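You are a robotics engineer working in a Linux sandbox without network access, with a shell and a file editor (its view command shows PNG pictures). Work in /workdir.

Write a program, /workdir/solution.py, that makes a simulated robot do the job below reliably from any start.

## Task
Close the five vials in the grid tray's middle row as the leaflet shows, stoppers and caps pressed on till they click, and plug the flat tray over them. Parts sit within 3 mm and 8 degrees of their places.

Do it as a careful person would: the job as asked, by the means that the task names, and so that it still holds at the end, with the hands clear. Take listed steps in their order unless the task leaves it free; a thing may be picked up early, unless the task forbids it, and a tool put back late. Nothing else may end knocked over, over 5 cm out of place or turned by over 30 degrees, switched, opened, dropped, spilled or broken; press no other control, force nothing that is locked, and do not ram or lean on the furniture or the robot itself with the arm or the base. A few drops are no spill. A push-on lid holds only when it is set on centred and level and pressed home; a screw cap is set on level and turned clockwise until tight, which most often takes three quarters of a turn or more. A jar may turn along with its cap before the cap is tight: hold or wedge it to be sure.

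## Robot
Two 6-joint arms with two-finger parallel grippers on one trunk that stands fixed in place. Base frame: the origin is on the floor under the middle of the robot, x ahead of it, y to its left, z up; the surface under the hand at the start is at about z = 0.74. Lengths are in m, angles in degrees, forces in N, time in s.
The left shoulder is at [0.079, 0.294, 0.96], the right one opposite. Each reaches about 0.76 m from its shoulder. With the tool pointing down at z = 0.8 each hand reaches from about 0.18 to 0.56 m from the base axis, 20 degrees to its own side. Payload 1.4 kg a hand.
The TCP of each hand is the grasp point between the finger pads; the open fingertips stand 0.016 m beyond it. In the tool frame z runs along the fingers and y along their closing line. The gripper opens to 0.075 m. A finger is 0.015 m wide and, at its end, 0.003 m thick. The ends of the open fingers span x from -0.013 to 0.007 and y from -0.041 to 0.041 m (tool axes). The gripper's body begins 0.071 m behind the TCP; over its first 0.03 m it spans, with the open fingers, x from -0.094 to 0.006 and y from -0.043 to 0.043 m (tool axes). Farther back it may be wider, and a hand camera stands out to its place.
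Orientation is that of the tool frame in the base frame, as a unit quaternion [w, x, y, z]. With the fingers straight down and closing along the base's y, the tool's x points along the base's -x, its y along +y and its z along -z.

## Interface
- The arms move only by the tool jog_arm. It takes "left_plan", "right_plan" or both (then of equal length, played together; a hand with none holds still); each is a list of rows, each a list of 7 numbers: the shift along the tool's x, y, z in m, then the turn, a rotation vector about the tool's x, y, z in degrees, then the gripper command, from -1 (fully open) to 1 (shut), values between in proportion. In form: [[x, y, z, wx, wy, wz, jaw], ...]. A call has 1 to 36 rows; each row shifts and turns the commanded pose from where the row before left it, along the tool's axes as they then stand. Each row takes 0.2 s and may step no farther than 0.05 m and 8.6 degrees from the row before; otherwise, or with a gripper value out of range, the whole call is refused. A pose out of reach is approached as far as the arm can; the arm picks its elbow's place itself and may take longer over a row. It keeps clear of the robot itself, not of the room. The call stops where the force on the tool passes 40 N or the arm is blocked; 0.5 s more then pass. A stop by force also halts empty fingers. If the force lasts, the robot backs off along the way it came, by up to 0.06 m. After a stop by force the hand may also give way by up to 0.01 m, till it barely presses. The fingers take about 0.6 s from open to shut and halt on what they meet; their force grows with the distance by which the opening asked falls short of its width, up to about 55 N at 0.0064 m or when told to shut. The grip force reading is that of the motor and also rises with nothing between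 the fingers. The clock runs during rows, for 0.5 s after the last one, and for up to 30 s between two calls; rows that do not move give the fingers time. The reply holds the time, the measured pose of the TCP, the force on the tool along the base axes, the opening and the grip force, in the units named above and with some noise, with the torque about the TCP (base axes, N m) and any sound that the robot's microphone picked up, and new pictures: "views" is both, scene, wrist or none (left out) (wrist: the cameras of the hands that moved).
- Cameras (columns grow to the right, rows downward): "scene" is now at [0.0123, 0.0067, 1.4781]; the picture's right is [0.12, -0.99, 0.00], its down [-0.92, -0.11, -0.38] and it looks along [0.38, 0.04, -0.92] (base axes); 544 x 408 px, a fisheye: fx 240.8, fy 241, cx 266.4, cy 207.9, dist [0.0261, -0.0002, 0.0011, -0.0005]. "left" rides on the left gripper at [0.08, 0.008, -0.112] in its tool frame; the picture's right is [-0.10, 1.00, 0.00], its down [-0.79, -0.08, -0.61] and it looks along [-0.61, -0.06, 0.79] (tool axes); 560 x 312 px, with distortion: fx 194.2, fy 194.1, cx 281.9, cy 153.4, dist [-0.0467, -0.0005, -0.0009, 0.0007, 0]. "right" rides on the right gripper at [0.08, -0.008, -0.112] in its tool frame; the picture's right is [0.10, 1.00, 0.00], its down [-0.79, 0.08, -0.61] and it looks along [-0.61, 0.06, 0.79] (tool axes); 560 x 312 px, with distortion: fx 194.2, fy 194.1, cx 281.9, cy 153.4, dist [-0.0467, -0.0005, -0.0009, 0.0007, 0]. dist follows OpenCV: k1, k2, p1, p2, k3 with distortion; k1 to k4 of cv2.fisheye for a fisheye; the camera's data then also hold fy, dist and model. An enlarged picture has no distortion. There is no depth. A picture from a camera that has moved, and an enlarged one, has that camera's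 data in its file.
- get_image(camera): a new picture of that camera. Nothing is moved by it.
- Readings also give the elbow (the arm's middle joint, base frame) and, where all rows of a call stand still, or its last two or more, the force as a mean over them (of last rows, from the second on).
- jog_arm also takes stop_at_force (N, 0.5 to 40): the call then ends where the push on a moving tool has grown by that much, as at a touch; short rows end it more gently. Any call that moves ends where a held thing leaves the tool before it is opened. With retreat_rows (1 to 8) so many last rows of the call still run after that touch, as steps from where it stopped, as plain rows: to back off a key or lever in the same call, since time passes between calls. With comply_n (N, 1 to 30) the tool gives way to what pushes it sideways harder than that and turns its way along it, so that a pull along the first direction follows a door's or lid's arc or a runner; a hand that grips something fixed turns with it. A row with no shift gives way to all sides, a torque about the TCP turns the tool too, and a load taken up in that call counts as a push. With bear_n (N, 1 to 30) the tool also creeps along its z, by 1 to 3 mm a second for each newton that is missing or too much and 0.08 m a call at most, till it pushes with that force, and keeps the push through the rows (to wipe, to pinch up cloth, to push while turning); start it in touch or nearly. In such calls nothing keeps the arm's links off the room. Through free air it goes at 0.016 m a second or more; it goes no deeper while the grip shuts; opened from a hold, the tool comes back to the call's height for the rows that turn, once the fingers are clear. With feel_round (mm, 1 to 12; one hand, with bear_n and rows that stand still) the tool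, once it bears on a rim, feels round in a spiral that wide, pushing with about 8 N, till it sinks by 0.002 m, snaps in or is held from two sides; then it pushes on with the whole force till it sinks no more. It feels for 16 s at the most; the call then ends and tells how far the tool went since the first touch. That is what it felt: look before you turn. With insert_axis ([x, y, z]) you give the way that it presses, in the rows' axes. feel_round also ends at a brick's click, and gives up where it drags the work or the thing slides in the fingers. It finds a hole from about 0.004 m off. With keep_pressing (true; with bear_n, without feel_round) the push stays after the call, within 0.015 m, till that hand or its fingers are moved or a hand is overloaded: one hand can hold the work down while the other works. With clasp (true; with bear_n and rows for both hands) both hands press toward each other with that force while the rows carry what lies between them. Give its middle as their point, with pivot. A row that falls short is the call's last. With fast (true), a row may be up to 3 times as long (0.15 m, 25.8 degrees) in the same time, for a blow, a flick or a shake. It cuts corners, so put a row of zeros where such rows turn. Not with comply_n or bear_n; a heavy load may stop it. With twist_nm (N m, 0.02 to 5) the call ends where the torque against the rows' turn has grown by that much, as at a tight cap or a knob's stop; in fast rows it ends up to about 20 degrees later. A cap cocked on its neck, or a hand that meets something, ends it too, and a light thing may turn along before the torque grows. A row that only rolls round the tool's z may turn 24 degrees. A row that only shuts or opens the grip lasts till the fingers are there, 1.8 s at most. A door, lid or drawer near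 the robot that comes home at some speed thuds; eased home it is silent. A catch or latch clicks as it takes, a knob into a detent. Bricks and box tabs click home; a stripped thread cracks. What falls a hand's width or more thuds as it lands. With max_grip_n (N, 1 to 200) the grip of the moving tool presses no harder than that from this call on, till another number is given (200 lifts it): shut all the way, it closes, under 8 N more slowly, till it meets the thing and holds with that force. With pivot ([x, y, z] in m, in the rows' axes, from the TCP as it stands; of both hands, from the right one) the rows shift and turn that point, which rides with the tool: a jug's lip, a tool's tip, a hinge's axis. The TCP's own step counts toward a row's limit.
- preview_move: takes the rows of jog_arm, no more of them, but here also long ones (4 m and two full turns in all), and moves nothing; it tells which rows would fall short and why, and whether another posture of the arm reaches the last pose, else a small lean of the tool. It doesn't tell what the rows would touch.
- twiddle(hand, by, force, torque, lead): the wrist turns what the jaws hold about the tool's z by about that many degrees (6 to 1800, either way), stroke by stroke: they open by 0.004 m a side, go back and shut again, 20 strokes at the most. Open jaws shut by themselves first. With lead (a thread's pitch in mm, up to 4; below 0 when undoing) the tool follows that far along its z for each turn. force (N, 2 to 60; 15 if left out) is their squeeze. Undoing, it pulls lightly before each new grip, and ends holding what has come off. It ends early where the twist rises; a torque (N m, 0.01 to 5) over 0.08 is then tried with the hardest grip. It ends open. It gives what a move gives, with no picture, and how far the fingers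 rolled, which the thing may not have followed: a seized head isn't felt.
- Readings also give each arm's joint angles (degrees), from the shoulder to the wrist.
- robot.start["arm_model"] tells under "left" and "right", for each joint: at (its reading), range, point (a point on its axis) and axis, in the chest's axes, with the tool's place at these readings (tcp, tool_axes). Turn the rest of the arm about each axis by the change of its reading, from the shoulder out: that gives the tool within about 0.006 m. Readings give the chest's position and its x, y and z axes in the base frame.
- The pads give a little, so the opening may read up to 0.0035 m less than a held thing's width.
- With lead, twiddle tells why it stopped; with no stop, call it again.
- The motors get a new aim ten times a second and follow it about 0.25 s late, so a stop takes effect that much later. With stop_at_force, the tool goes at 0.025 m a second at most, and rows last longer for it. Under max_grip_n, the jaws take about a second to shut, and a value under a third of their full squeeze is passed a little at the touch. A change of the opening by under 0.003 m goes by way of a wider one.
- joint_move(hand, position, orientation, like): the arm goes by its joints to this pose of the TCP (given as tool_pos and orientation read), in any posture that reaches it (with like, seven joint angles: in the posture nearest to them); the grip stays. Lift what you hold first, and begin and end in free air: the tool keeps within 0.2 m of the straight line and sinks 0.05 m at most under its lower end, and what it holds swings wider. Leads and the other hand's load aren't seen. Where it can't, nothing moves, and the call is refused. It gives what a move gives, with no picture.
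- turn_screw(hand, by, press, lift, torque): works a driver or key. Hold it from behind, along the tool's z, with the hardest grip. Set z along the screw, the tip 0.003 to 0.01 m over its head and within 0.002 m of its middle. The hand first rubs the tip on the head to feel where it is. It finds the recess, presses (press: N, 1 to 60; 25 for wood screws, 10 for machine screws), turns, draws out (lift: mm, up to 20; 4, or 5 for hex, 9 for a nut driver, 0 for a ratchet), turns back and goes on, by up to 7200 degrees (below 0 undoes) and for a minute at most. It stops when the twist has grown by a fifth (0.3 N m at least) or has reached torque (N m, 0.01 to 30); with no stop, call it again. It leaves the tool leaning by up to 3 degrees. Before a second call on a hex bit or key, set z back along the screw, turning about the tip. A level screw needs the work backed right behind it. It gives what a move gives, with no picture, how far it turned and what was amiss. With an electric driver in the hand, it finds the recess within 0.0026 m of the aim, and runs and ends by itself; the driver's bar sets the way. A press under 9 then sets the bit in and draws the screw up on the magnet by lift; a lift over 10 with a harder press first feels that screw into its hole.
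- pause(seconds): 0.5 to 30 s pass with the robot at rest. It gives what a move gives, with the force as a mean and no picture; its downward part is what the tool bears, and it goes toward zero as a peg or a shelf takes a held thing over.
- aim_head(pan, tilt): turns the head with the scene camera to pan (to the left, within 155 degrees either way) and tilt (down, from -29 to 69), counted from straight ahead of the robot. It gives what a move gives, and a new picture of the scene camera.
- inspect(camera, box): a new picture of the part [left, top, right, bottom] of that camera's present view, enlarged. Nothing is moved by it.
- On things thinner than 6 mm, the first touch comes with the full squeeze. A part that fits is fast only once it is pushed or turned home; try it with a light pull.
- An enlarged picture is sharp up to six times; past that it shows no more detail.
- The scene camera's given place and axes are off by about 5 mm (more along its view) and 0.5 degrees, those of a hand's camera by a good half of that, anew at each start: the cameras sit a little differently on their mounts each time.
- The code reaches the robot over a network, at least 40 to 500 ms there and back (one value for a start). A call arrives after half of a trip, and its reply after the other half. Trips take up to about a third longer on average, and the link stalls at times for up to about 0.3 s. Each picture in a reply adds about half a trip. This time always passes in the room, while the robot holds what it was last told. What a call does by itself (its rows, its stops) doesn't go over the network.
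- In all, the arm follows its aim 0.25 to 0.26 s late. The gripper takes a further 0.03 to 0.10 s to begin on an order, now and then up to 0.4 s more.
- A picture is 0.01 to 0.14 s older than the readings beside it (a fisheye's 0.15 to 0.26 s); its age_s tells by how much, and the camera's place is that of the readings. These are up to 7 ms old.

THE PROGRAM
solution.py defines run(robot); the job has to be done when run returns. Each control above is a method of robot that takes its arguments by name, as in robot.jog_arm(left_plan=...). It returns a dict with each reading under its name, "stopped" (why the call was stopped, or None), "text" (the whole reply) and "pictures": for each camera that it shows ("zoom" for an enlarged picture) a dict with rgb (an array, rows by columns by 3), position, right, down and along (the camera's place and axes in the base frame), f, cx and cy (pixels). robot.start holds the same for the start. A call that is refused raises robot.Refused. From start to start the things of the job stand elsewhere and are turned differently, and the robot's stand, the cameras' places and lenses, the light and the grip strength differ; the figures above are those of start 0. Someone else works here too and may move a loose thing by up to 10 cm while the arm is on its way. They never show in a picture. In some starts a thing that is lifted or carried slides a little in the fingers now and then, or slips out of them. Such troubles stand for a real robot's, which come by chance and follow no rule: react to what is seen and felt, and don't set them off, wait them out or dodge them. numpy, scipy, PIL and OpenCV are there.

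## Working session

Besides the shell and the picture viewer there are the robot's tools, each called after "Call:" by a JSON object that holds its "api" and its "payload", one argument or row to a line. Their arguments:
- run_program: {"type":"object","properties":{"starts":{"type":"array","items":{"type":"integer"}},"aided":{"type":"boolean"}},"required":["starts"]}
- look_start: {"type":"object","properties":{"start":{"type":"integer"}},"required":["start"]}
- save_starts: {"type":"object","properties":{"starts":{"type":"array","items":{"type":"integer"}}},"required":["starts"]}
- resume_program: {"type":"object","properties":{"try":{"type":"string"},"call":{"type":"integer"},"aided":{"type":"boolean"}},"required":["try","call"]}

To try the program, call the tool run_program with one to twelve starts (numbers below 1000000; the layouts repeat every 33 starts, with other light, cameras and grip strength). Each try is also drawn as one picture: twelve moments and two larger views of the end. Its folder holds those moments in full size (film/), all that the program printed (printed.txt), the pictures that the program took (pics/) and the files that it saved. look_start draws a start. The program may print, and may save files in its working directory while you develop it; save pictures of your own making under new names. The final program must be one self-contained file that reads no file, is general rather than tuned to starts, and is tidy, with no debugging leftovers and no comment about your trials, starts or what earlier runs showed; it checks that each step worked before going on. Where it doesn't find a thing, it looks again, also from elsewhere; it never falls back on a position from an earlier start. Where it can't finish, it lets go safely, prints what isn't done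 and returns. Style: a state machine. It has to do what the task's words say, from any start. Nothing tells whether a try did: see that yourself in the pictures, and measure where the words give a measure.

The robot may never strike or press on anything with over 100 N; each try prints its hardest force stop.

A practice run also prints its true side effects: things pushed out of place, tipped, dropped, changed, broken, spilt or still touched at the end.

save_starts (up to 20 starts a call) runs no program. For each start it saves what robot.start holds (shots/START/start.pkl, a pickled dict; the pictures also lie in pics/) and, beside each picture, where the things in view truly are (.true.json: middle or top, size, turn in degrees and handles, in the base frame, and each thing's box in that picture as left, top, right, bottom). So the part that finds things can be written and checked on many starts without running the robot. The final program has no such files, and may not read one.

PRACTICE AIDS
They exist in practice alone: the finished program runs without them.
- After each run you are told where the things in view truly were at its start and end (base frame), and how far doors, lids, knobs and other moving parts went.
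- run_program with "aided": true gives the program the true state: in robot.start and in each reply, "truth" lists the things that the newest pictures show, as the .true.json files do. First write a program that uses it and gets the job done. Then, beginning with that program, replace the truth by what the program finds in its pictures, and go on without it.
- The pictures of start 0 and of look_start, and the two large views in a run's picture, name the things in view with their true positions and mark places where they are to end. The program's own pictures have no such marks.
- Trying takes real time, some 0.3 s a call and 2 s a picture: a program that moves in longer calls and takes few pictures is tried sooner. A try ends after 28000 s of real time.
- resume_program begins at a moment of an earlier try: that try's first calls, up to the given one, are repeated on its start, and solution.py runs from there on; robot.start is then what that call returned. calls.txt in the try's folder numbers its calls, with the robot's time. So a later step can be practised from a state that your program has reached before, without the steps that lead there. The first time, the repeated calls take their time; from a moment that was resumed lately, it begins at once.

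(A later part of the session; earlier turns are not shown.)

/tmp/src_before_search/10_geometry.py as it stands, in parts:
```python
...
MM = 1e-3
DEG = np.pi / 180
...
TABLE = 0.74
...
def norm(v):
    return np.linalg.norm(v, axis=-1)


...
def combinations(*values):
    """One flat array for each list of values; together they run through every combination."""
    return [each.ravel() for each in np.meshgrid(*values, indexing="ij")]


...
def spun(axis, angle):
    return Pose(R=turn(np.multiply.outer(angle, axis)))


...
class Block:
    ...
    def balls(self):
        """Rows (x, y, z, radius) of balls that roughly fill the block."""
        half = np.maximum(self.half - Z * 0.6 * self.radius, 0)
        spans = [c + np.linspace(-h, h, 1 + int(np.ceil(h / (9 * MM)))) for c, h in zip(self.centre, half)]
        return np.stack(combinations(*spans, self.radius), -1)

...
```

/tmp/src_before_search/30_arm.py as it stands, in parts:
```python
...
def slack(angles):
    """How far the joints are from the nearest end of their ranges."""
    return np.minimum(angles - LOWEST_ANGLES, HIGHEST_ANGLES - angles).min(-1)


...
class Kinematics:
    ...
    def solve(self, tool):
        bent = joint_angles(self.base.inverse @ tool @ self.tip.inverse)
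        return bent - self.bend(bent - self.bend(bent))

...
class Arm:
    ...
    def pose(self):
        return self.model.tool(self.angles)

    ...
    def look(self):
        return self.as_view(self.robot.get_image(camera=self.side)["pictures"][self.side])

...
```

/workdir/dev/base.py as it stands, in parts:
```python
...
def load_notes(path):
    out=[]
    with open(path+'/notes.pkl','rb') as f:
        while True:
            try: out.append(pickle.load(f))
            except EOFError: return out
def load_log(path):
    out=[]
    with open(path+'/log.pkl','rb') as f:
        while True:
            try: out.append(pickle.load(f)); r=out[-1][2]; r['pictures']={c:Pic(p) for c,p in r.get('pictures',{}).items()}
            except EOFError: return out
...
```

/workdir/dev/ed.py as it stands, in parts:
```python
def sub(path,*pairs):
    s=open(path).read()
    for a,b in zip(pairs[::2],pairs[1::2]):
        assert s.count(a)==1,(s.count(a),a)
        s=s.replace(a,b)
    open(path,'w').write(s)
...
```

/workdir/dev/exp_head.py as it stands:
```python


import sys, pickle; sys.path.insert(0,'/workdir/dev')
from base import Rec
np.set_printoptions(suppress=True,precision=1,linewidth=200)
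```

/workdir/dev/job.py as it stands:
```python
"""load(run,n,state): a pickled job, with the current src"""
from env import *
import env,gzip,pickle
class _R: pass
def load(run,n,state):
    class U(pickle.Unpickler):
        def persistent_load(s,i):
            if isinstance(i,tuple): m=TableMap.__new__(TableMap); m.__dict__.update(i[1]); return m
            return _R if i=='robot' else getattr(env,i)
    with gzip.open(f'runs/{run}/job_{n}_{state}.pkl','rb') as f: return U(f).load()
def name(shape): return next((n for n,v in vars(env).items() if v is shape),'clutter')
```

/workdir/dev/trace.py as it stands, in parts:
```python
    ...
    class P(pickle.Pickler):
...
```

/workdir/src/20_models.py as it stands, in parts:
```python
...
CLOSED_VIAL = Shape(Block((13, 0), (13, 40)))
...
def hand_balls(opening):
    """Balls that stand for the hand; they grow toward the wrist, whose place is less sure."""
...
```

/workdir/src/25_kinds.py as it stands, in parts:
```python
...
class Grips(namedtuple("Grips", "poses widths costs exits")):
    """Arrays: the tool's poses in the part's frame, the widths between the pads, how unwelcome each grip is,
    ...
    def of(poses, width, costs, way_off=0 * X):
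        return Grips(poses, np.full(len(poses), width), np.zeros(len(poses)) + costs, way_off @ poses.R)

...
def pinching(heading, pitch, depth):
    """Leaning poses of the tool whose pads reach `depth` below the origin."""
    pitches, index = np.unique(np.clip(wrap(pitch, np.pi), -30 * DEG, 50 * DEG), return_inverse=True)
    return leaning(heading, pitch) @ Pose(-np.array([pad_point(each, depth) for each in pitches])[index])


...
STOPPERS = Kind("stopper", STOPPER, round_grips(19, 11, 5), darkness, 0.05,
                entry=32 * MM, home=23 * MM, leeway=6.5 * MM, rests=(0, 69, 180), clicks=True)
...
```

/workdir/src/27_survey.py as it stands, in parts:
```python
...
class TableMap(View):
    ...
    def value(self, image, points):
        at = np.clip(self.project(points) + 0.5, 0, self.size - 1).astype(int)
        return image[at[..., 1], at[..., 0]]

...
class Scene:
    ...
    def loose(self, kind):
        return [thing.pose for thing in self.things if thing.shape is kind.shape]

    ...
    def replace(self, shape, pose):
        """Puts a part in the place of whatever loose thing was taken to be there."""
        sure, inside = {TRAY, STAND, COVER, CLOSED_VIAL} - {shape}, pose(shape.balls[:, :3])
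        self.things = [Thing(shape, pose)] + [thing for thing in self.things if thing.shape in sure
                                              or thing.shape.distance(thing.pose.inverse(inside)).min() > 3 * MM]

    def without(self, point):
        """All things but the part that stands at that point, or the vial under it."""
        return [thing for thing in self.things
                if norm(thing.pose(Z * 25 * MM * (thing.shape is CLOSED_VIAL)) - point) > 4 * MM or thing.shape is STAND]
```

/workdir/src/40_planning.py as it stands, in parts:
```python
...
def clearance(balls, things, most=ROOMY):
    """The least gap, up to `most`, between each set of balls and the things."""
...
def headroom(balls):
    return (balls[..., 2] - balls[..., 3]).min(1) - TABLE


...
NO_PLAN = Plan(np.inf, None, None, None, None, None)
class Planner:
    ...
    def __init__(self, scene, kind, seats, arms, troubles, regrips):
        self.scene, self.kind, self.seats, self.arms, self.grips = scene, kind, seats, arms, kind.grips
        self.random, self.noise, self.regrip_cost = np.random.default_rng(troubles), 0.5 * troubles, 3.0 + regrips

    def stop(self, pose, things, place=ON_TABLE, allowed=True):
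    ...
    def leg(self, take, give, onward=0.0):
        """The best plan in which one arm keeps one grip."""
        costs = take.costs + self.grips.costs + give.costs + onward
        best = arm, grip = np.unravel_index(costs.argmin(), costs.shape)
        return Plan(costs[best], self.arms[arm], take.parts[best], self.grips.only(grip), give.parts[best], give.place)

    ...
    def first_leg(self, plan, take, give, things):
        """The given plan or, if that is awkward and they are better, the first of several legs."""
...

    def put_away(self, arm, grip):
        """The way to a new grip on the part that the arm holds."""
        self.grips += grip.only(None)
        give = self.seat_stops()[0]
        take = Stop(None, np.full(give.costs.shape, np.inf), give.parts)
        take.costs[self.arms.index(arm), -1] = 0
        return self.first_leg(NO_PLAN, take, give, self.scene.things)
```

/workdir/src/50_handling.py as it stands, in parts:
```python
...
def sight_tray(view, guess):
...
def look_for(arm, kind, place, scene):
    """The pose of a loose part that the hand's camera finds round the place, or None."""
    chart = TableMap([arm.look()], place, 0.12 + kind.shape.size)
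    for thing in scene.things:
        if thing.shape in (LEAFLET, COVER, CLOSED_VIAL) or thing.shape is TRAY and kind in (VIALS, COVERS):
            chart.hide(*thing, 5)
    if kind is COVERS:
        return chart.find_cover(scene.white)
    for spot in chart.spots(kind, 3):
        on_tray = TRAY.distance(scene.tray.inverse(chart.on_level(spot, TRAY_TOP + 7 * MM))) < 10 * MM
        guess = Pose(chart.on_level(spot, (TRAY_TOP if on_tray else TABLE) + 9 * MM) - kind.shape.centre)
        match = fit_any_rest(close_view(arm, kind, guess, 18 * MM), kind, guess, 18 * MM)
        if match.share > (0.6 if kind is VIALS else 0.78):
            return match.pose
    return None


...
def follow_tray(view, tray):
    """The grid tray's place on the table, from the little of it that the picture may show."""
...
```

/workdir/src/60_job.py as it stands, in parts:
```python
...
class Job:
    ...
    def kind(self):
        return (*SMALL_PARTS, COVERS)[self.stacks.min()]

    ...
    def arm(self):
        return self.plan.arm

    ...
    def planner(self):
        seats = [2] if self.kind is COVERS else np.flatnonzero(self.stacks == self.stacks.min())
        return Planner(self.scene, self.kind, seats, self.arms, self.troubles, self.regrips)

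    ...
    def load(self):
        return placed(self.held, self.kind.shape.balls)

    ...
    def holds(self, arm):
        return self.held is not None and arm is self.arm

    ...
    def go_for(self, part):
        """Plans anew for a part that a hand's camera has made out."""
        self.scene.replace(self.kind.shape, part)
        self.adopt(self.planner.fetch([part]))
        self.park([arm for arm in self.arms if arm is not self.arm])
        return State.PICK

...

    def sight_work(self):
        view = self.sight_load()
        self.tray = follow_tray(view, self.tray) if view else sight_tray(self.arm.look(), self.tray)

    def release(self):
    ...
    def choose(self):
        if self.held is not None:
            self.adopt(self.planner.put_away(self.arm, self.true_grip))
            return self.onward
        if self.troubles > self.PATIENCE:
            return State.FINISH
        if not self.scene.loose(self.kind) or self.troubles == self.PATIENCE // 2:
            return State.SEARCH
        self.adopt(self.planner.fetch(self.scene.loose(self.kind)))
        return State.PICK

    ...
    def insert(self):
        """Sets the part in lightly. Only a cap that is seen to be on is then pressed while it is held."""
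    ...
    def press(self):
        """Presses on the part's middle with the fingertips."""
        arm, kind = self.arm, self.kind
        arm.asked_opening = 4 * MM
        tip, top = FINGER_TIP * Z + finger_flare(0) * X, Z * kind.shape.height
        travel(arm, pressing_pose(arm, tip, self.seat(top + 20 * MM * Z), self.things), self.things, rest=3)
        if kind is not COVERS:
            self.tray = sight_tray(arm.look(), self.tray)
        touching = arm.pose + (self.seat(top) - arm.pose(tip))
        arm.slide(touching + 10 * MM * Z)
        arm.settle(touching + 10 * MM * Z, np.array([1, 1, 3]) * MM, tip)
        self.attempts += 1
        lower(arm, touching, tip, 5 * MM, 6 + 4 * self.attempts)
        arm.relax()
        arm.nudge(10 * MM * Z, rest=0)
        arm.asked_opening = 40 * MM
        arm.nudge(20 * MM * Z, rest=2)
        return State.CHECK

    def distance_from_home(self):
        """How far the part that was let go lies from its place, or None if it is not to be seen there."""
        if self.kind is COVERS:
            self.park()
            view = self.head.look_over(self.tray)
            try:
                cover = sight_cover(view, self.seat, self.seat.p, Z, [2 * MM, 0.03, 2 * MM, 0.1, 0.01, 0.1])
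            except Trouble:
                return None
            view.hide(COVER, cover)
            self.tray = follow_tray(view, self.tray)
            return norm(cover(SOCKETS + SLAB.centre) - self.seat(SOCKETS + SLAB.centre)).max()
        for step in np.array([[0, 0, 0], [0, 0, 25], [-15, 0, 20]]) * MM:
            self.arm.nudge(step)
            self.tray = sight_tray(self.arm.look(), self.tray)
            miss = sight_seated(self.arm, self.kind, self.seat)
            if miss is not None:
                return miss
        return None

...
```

View /workdir/pics/a.png

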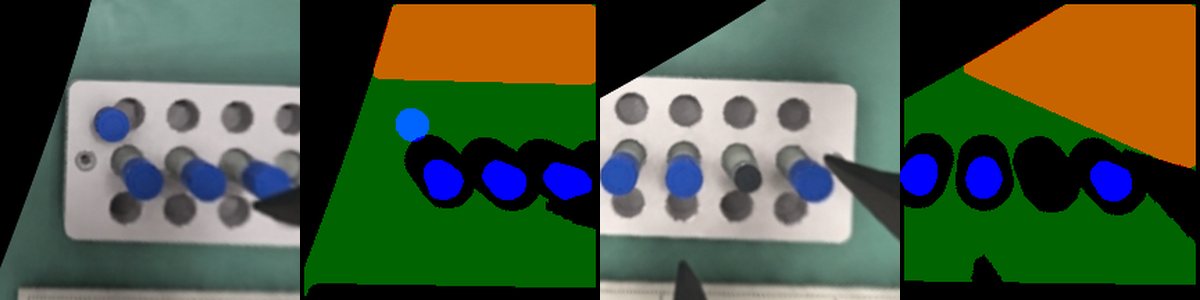

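```bash
cd /workdir && export OMP_NUM_THREADS=1 OPENBLAS_NUM_THREADS=1 && cat > /tmp/e.py <<'EOF'
import sys; sys.path.insert(0,'dev')
from ed import *
sub('src/50_handling.py',"""0.12 + kind.shape.size)
""","""0.12 + kind.shape.size)
    chart.top = scene.map.value(scene.map.top, chart.grid)
""")
sub('src/40_planning.py',"""        self.random, self.noise, self.regrip_cost = np.random.default_rng(troubles), 0.5 * troubles, 3.0 + regrips
""","""        self.random = np.random.default_rng(troubles + 100 * (regrips // 3))
        self.noise, self.regrip_cost = 0.5 * troubles, 3.0 + regrips
""",
'''    def put_away(self, arm, grip):
        """The way to a new grip on the part that the arm holds."""''','''    def put_away(self, arm, grip, may_keep):
        """The way to a new grip on the part that the arm holds or, if that is very awkward, to a seat in the old one."""''',
"""        return self.first_leg(NO_PLAN, take, give, self.scene.things)""",
"""        return self.first_leg(self.leg(take, give, 12 if may_keep else np.inf), take, give, self.scene.things)""")
sub('src/60_job.py',"self.planner.put_away(self.arm, self.true_grip)","self.planner.put_away(self.arm, self.true_grip, self.troubles < 4)",
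"""        self.scene.replace(self.kind.shape, part)
""","""        part += Z * max(0, TABLE - part(self.kind.shape.points)[:, 2].min())
        self.scene.replace(self.kind.shape, part)
""",
"""        self.tray = follow_tray(view, self.tray) if view else sight_tray(self.arm.look(), self.tray)
""","""        self.tray = follow_tray(view, self.tray) if view else self.tray_from_hand()
""",
"""    def sight_work(self):
""","""    def tray_from_hand(self):
        \"\"\"The grid tray's pose; a camera that is hardly above it is not asked.\"\"\"
        low = self.arm.pose(self.arm.mount.p)[2] < self.tray.p[2] + 30 * MM
        return self.tray if low else sight_tray(self.arm.look(), self.tray)

    def sight_work(self):
""",
"""            self.tray = sight_tray(arm.look(), self.tray)
""","""            self.tray = self.tray_from_hand()
""","""            self.tray = sight_tray(self.arm.look(), self.tray)
""","""            self.tray = self.tray_from_hand()
""")
EOF
python3 /tmp/e.py; cat > /tmp/x.py <<'EOF'
import sys; sys.path.insert(0,'/workdir/dev')
from job import *
H=sorted((round((d['cam'][0][2]-d['guess'][0][2])*1e3),round(d['share'],2),round(norm(d['pose'][0]-d['guess'][0])*1e3)) for r in glob.glob('runs/02[4678]_*') for w,d in load_notes(r) if w=='match' and d['fn']=='sight_tray')
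print(H[:24]); print([h for h in H if h[1]<.55])
for n in (802,):
    j=load('024_start19',n,'choose'); p=j.scene.loose(STOPPERS)[0]; print(p.p*1e3,[a.model.base.p*1e3 for a in j.arms]); P=j.planner
    sl=np.arange(30,80,2.5)
    for things,lab in ((j.scene.without(p.p),'all'),([t for t in j.scene.without(p.p) if t.shape is not CLOSED_VIAL],'no vials'),([],'none')):
      for roll in (0,15,-15,30,-30,40,-40):
        P.grips=Grips.of(spun(X,roll*DEG)@pinching(0,sl*DEG,.005)+Z*.011,.019,0); s=P.stop(p,things)
        o=[(i,float(a),round(c,1)) for i in (0,1) for a,c in zip(sl,s.costs[i].tolist()) if c<99]
        if o: print(lab,roll,o)
EOF
python3 /tmp/x.py
```

```text
[(-13, 0.1, 12), (-2, 0.17, 15), (1, 0.47, 5), (5, 0.37, 10), (14, 0.56, 1), (22, 0.72, 3), (25, 0.74, 1), (26, 0.7, 0), (27, 0.68, 3), (27, 0.78, 3), (28, 0.77, 1), (29, 0.75, 1), (32, 0.76, 1), (38, 0.73, 2), (39, 0.84, 1), (40, 0.76, 1), (40, 0.84, 1), (41, 0.81, 1), (42, 0.79, 1), (42, 0.84, 1), (43, 0.76, 7), (43, 0.81, 3), (43, 0.85, 1), (43, 0.86, 3)]
[(-13, 0.1, 12), (-2, 0.17, 15), (1, 0.47, 5), (5, 0.37, 10), (73, 0.52, 1), (73, 0.54, 2), (89, 0.52, 3), (93, 0.54, 4)]
[706.9   4.1 740. ] [array([ 58.6, 299.4, 959.9]), array([  48.1, -297.8,  959.6])]
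```

```bash
cd /workdir && export OMP_NUM_THREADS=1 OPENBLAS_NUM_THREADS=1 && sed -i 's/< self.tray.p\[2\] + 30 \* MM/< self.tray.p[2] + 20 * MM/' src/60_job.py; cat > /tmp/x.py <<'EOF'
import sys; sys.path.insert(0,'/workdir/dev')
from job import *
j=load('024_start19',802,'choose'); p=j.scene.loose(STOPPERS)[0]; L=load_log('runs/024_start19')
am=L[0][2]['arm_model']['left']; print(am['at'],am['range'])
h,s,r=combinations(np.arange(-70,71,2.5),np.arange(30,86,1.),np.arange(-60,61,5.))
T=spun(Z,h*DEG)@spun(X,r*DEG)@pinching(0,s*DEG,.005)+Z*.011+p.p
for a in j.arms:
    print(a.model.errors[:6]/DEG)
    q=a.model.solve(T); k=np.flatnonzero(slack(q)>-12*DEG); B=a.model.balls(q[k],hand_balls(.033)); hd=headroom(B); cl=clearance(B,j.scene.without(p.p))
    far=hand_balls(.033)[:,2]<-.03; hb=headroom(B[:,np.flatnonzero(far)])
    for lim in (0,-5,-10):
      for roll in (0,15,25,35,45):
        m=(abs(r[k])==roll)&(slack(q[k])>lim*DEG)
        if m.any(): i=np.flatnonzero(m)[np.minimum(hb,cl)[m].argmax()]; print(a.side,lim,'roll',r[k][i],'head',h[k][i],'slant',s[k][i],'room all %.1f body %.1f clear %.1f'%(hd[i]*1e3,hb[i]*1e3,cl[i]*1e3),q[k][i]/DEG)
EOF
python3 /tmp/x.py
```

```text
[-25.88, 5.29, 0.0, 103.58, 71.65, 90.49, -25.24] [[-148.0, 173.0], [-88.0, 118.0], [0.0, 0.0], [2.0, 175.0], [-88.0, 88.0], [2.0, 178.0], [-118.0, 118.0]]
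[-0.4  0.1  0.1  0.6  0.6  2. ]
left 0 roll 0.0 head -35.0 slant 57.0 room all -8.2 body -8.2 clear -6.5 [-21.8  84.6 -58.4   5.5 -11.4   4.9]
left 0 roll 15.0 head -32.5 slant 55.0 room all -5.0 body -5.0 clear -8.9 [-25.9  83.8 -56.6   4.6   2.7  13.8]
left 0 roll 25.0 head -47.5 slant 50.0 room all -3.2 body 5.8 clear -12.6 [-25.6  84.5 -58.8   8.1  -2.3  30.4]
left 0 roll 35.0 head -50.0 slant 57.0 room all -13.1 body -13.1 clear -12.9 [-25.7  77.8 -36.3 -16.9  -3.8  39.3]
left 0 roll -45.0 head 10.0 slant 41.0 room all -7.7 body 6.0 clear -11.5 [-19.2  81.8 -47.6  -3.5  -8.7 -53.7]
left -5 roll 0.0 head -32.5 slant 56.0 room all -5.4 body -5.4 clear -6.1 [-22.4  85.4 -60.8   7.8  -8.8   3.4]
left -5 roll 15.0 head -32.5 slant 54.0 room all -2.3 body -2.3 clear -8.5 [-26.   85.4 -60.8   8.1   3.   13.7]
left -5 roll 25.0 head -47.5 slant 49.0 room all -3.2 body 8.3 clear -12.1 [-25.8  86.3 -63.2  11.4  -1.6  30.3]
left -5 roll -35.0 head 2.5 slant 44.0 room all -5.7 body 13.4 clear -12.2 [-20.1  86.2 -61.2   9.4  -6.9 -42.8]
left -5 roll -45.0 head 2.5 slant 40.0 room all -7.7 body 6.4 clear -10.2 [-17.4  88.7 -62.6   6.4 -17.3 -48.3]
left -10 roll 0.0 head -32.5 slant 55.0 room all -2.6 body -2.6 clear -5.6 [-22.4  87.9 -66.7  12.2  -8.6   3.5]
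left -10 roll 15.0 head -32.5 slant 53.0 room all -0.3 body 0.4 clear -8.4 [-26.1  88.  -66.8  12.5   3.4  13.6]
left -10 roll 25.0 head -47.5 slant 48.0 room all -3.2 body 10.8 clear -11.6 [-26.   89.1 -69.5  15.9  -1.   30.2]
left -10 roll -35.0 head 2.5 slant 43.0 room all -5.7 body 13.9 clear -11.7 [-19.9  88.6 -66.6  13.2  -7.7 -42.6]
left -10 roll -45.0 head 2.5 slant 39.0 room all -7.7 body 6.9 clear -9.8 [-17.2  91.5 -69.   10.7 -18.1 -48. ]
[-0.1 -0.8  0.3 -1.1 -1.   2.9]
right 0 roll 0.0 head 10.0 slant 63.0 room all -24.8 body -24.8 clear -26.8 [ 28.2  87.1 -58.2  -0.4 -14.9   5.5]
right 0 roll 15.0 head 7.5 slant 59.0 room all -15.7 body -15.7 clear -22.5 [ 25.3  86.1 -57.8   2.1  -6.5  18.9]
right 0 roll 25.0 head 0.0 slant 57.0 room all -11.8 body -11.8 clear -19.7 [ 24.7  84.6 -53.6  -0.9  -6.9  30.7]
right 0 roll 35.0 head -27.5 slant 58.0 room all -15.4 body -15.4 clear -16.8 [ 30.   87.6 -57.    1.  -32.2  55.1]
right 0 roll 45.0 head -32.5 slant 41.0 room all -7.7 body 6.0 clear -12.6 [ 25.4  83.2 -50.1   0.8 -14.5  64. ]
right -5 roll 0.0 head 15.0 slant 60.0 room all -16.5 body -16.5 clear -25.7 [ 26.9  89.2 -64.9   6.5  -9.1   3. ]
right -5 roll 15.0 head 2.5 slant 58.0 room all -13.0 body -13.0 clear -20.3 [ 26.3  88.5 -63.6   7.  -11.3  22.1]
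right -5 roll 25.0 head 0.0 slant 57.0 room all -11.8 body -11.8 clear -19.7 [ 24.7  84.6 -53.6  -0.9  -6.9  30.7]
right -5 roll 35.0 head -30.0 slant 56.0 room all -10.9 body -10.9 clear -13.8 [ 30.   89.8 -62.9   6.9 -32.7  57.4]
right -5 roll 45.0 head -32.5 slant 41.0 room all -7.7 body 6.0 clear -12.6 [ 25.4  83.2 -50.1   0.8 -14.5  64. ]
right -10 roll 0.0 head 5.0 slant 63.0 room all -24.8 body -24.8 clear -25.0 [ 29.3  91.  -66.6   5.  -20.3   8.6]
right -10 roll 15.0 head 0.0 slant 58.0 room all -13.0 body -13.0 clear -20.0 [ 26.8  89.6 -66.1   8.7 -13.9  23.8]
right -10 roll 25.0 head 0.0 slant 57.0 room all -11.8 body -11.8 clear -19.7 [ 24.7  84.6 -53.6  -0.9  -6.9  30.7]
right -10 roll 35.0 head -30.0 slant 56.0 room all -10.9 body -10.9 clear -13.8 [ 30.   89.8 -62.9   6.9 -32.7  57.4]
right -10 roll 45.0 head -32.5 slant 41.0 room all -7.7 body 6.0 clear -12.6 [ 25.4  83.2 -50.1   0.8 -14.5  64. ]
```

```bash
cd /workdir && wc -l src/* && ls dev && cat dev/build.sh && cat dev/trace.py
```

```text
  424 src/10_geometry.py
  136 src/20_models.py
  104 src/25_kinds.py
  285 src/27_survey.py
  229 src/30_arm.py
  218 src/40_planning.py
  203 src/50_handling.py
  359 src/60_job.py
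 1958 total
__pycache__
base.py
build.sh
c1.py
c2.py
c3.py
cal.pkl
d1.py
d2.py
e1.py
e2.py
e3.py
e4.py
e_common.py
e_res.py
ed.py
env.py
exp_head.py
job.py
mont.py
old_arm.py
plot.py
retries.py
show.py
smoke.py
snaps.py
src_old
t1.py
t10.py
t11.py
t12.py
t13.py
t14.py
t15.py
t16.py
t17.py
t18.py
t19.py
t2.py
t20.py
t21.py
t22.py
t23.py
t24.py
t25.py
t26.py
t27.py
t28.py
t29.py
t3.py
t30.py
t31.py
t32.py
t33.py
t34.py
t35.py
t36.py
t4.py
t5.py
t6.py
t7.py
t8.py
t9.py
tl.py
trace.py
trayfit.py
#!/bin/bash
cd /workdir; cat src/*.py > solution.py
if [ -n "$1" ]; then cat dev/exp_head.py "$@" >> solution.py; fi
python3 -m py_compile solution.py
import time as _t
_J=[None]; _R=[None]; _C={}; _T=[]
def _truth(name,near):
    r=_R[0].last_truth or []
    c=[t for t in r if t['name'].endswith(name)]
    return min(c,key=lambda t:norm(np.array(t['centre'])-near),default=None)
_me=match_edges; _M=[]
def match_edges(view,image,outline,guess,*a,**k):
    m=_me(view,image,outline,guess,*a,**k); f=sys._getframe(1)
    _M.append((view,outline,guess,m,view.pose,np.packbits(view.clear))); _M[:]=[max(_M,key=lambda e:e[3].merit)]
    return m
def _sight(name):
    f=globals()[name]
    def g(*a,**k):
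        _M.clear(); who=sys._getframe(1); r=None
        while who.f_code.co_name.upper() not in State.__members__ and who.f_back: who=who.f_back
        try: r=f(*a,**k); return r
        finally:
            if _M:
                view,outline,guess,m,cam,clear=max(_M,key=lambda e:e[3].merit); _M.clear()
                guess=next(x for x in a if isinstance(x,Pose)); guess=a[0].pose@guess if name=='sight_held' else guess; d=guess.step_to(m.pose); t=''
                if name=='sight_cover' and (t:=_truth('cover tray',guess.p)): t=(m.pose(COVER.centre)-t['centre'])*1e3,t.get('tilt'),'%.1f'%wrap(bearing(m.pose.R[:,0])/DEG-t['yaw'],180)
                print(f'    #{_R[0].n} {name.split("_")[1]}',d[:3]*1e3,d[3:]/DEG,'tilt %.1f'%(m.pose.tilt/DEG),round(m.share,2),m.count,*(t or ()))
                tool=view.tool or Pose(); eye=m.pose.inverse(cam.p)
                _R[0].note('match',dict(n=_R[0].n,cam=(cam.p,cam.R),tool=(tool.p,tool.R),guess=(guess.p,guess.R),pose=(m.pose.p,m.pose.R),share=m.share,who=who.f_code.co_name,fn=name,kind=_J[0].kind.name,pts=m.pose(drawn(view,outline,m.pose)[0]),clear=clear,tray=_J[0].tray and (_J[0].tray.p,_J[0].tray.R)))
    globals()[name]=g
for _n in ('sight_tray','sight_resting','sight_held','sight_seated','sight_cover','follow_tray','fit_any_rest'): _sight(_n)
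def _wrap(name):
    f=getattr(Job,name)
    def g(self,*a,**k):
        print(f'#{_R[0].n} t={max(x.reply["t"] for x in self.arms):.0f} {name.upper()} {self.kind.name} {self.stacks}',flush=True)
        if name in ('survey','choose','pick','hand_over','align','recover','carry','set_down','press'): _save(self,f'job_{_R[0].n}_{name}.pkl')
        _C[name]=_C.get(name,0)+1
        try: r=f(self,*a,**k)
        except Exception as t:
            _T.append(f'#{_R[0].n} {name}: {t!r}'[:110].replace('Trouble',''))
            if not isinstance(t,Trouble): import traceback; traceback.print_exc(file=sys.stdout)
            raise
        if (name in ('choose','hand_over') and r is not State.SEARCH or r is State.PICK) and self.plan.arm:
            p=self.plan; print('   plan',p.arm.side,'seat',p.place,'cost %.1f'%p.cost,'part',p.part.p*1e3,'tilt %.0f'%(p.part.tilt/DEG),'slant %.0f'%(180-p.grip.poses.tilt/DEG),p.grip.poses.p*1e3,(p.arm.model.solve(p.part@p.grip.poses)/DEG).round(),(p.arm.model.solve(p.target@p.grip.poses)/DEG).round())
        if name=='survey': print('   seen',[len(self.scene.loose(k)) for k in (*SMALL_PARTS,COVERS)],'tray',self.scene.tray.p*1e3,'%.1f'%(bearing(self.scene.tray.R[:,0])/DEG))
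        if name=='calibrate': A=[x for x in self.arms if x.calibrated][-1]; print('   errors',A.model.errors[:11]/DEG,A.model.errors[17:20]*1e3,'mount',(A.mount.p-A.given_mount.p)*1e3)
        return r
    setattr(Job,name,g)
for _s in State:
    if _s is not State.DONE: _wrap(_s.name.lower())
_learn=Arm.learn
def _l(self,p,q):
    before=norm(q.p-p.p); f=self.pose.inverse@q; _learn(self,p,q); print('   learn %.1f %.1f'%(before*1e3,norm((self.pose@f).p-p.p)*1e3))
Arm.learn=_l
_lower=lower
def lower(arm,goal,point,*a,**k):
    target=goal(point)
    n=arm.drive; out=[]; R0=arm.pose; F=spun(Z,bearing(target-arm.pose(arm.mount.p))).R
    def nn(legs,*a,**k):
        tag='W' if len(legs)>1 else 'P' if norm(arm.aim.step_to(legs[0][0])[3:5])>1e-6 else ''
        n(legs,*a,**k); d=(arm.pose(point)-target)@F*1e3; out.append(tag+'(%.1f %.1f %.1f|%.0f%s)'%(*d,arm.force[2],' '+arm.reply['heard'] if 'heard' in arm.reply else ''))
    arm.drive=nn
    try: return _lower(arm,goal,point,*a,**k)
    finally: del arm.drive; print('    lower',*out,'turn %.1f'%(norm(R0.step_to(arm.pose)[3:])/DEG),'w %.1f'%(arm.opening*1e3))
_SING={n:v for n,v in list(globals().items()) if isinstance(v,(Kind,Shape))}
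def _save(job,path):
    import gzip
    class P(pickle.Pickler):
        def persistent_id(s,o):
            if o is _R[0]: return 'robot'
            if isinstance(o,TableMap): return ('map',{k:(v.astype('uint8') if k=='rgb' else v) for k,v in o.__dict__.items() if k in ('size','focal','centre','model','dist','pose','top','tool')})
            if isinstance(o,(Kind,Shape)): return next((n for n,v in _SING.items() if v is o),None)
            if isinstance(o,type) and globals().get(o.__name__) is o: return o.__name__
    with gzip.open(path,'wb',1) as f: P(f).dump(job)
def _load(path):
    import gzip
    class U(pickle.Unpickler):
        def persistent_load(s,i):
            if isinstance(i,tuple): m=TableMap.__new__(TableMap); m.__dict__.update(i[1]); return m
            return _R[0] if i=='robot' else globals()[i]
    with gzip.open(path,'rb') as f: return U(f).load()
def setup(job): return State.SURVEY
RESUME=None
def run(robot):
    _R[0]=robot=Rec(robot)
    if RESUME:
        import glob; run_,n,name=RESUME; _J[0]=_load(f'/workdir/runs/{run_}/job_{n}_{name}.pkl'); setup(_J[0]); st=State[name.upper()]
    else: _J[0]=Job(robot); st=setup(_J[0])
    _J[0].run(st); print(' '*3000+'\nEND',_J[0].stacks,_J[0].covered,{k:v for k,v in _C.items() if k in ('pick','hand_over','insert','press','set_down','search')},*_T[:8],sep='; ')
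```

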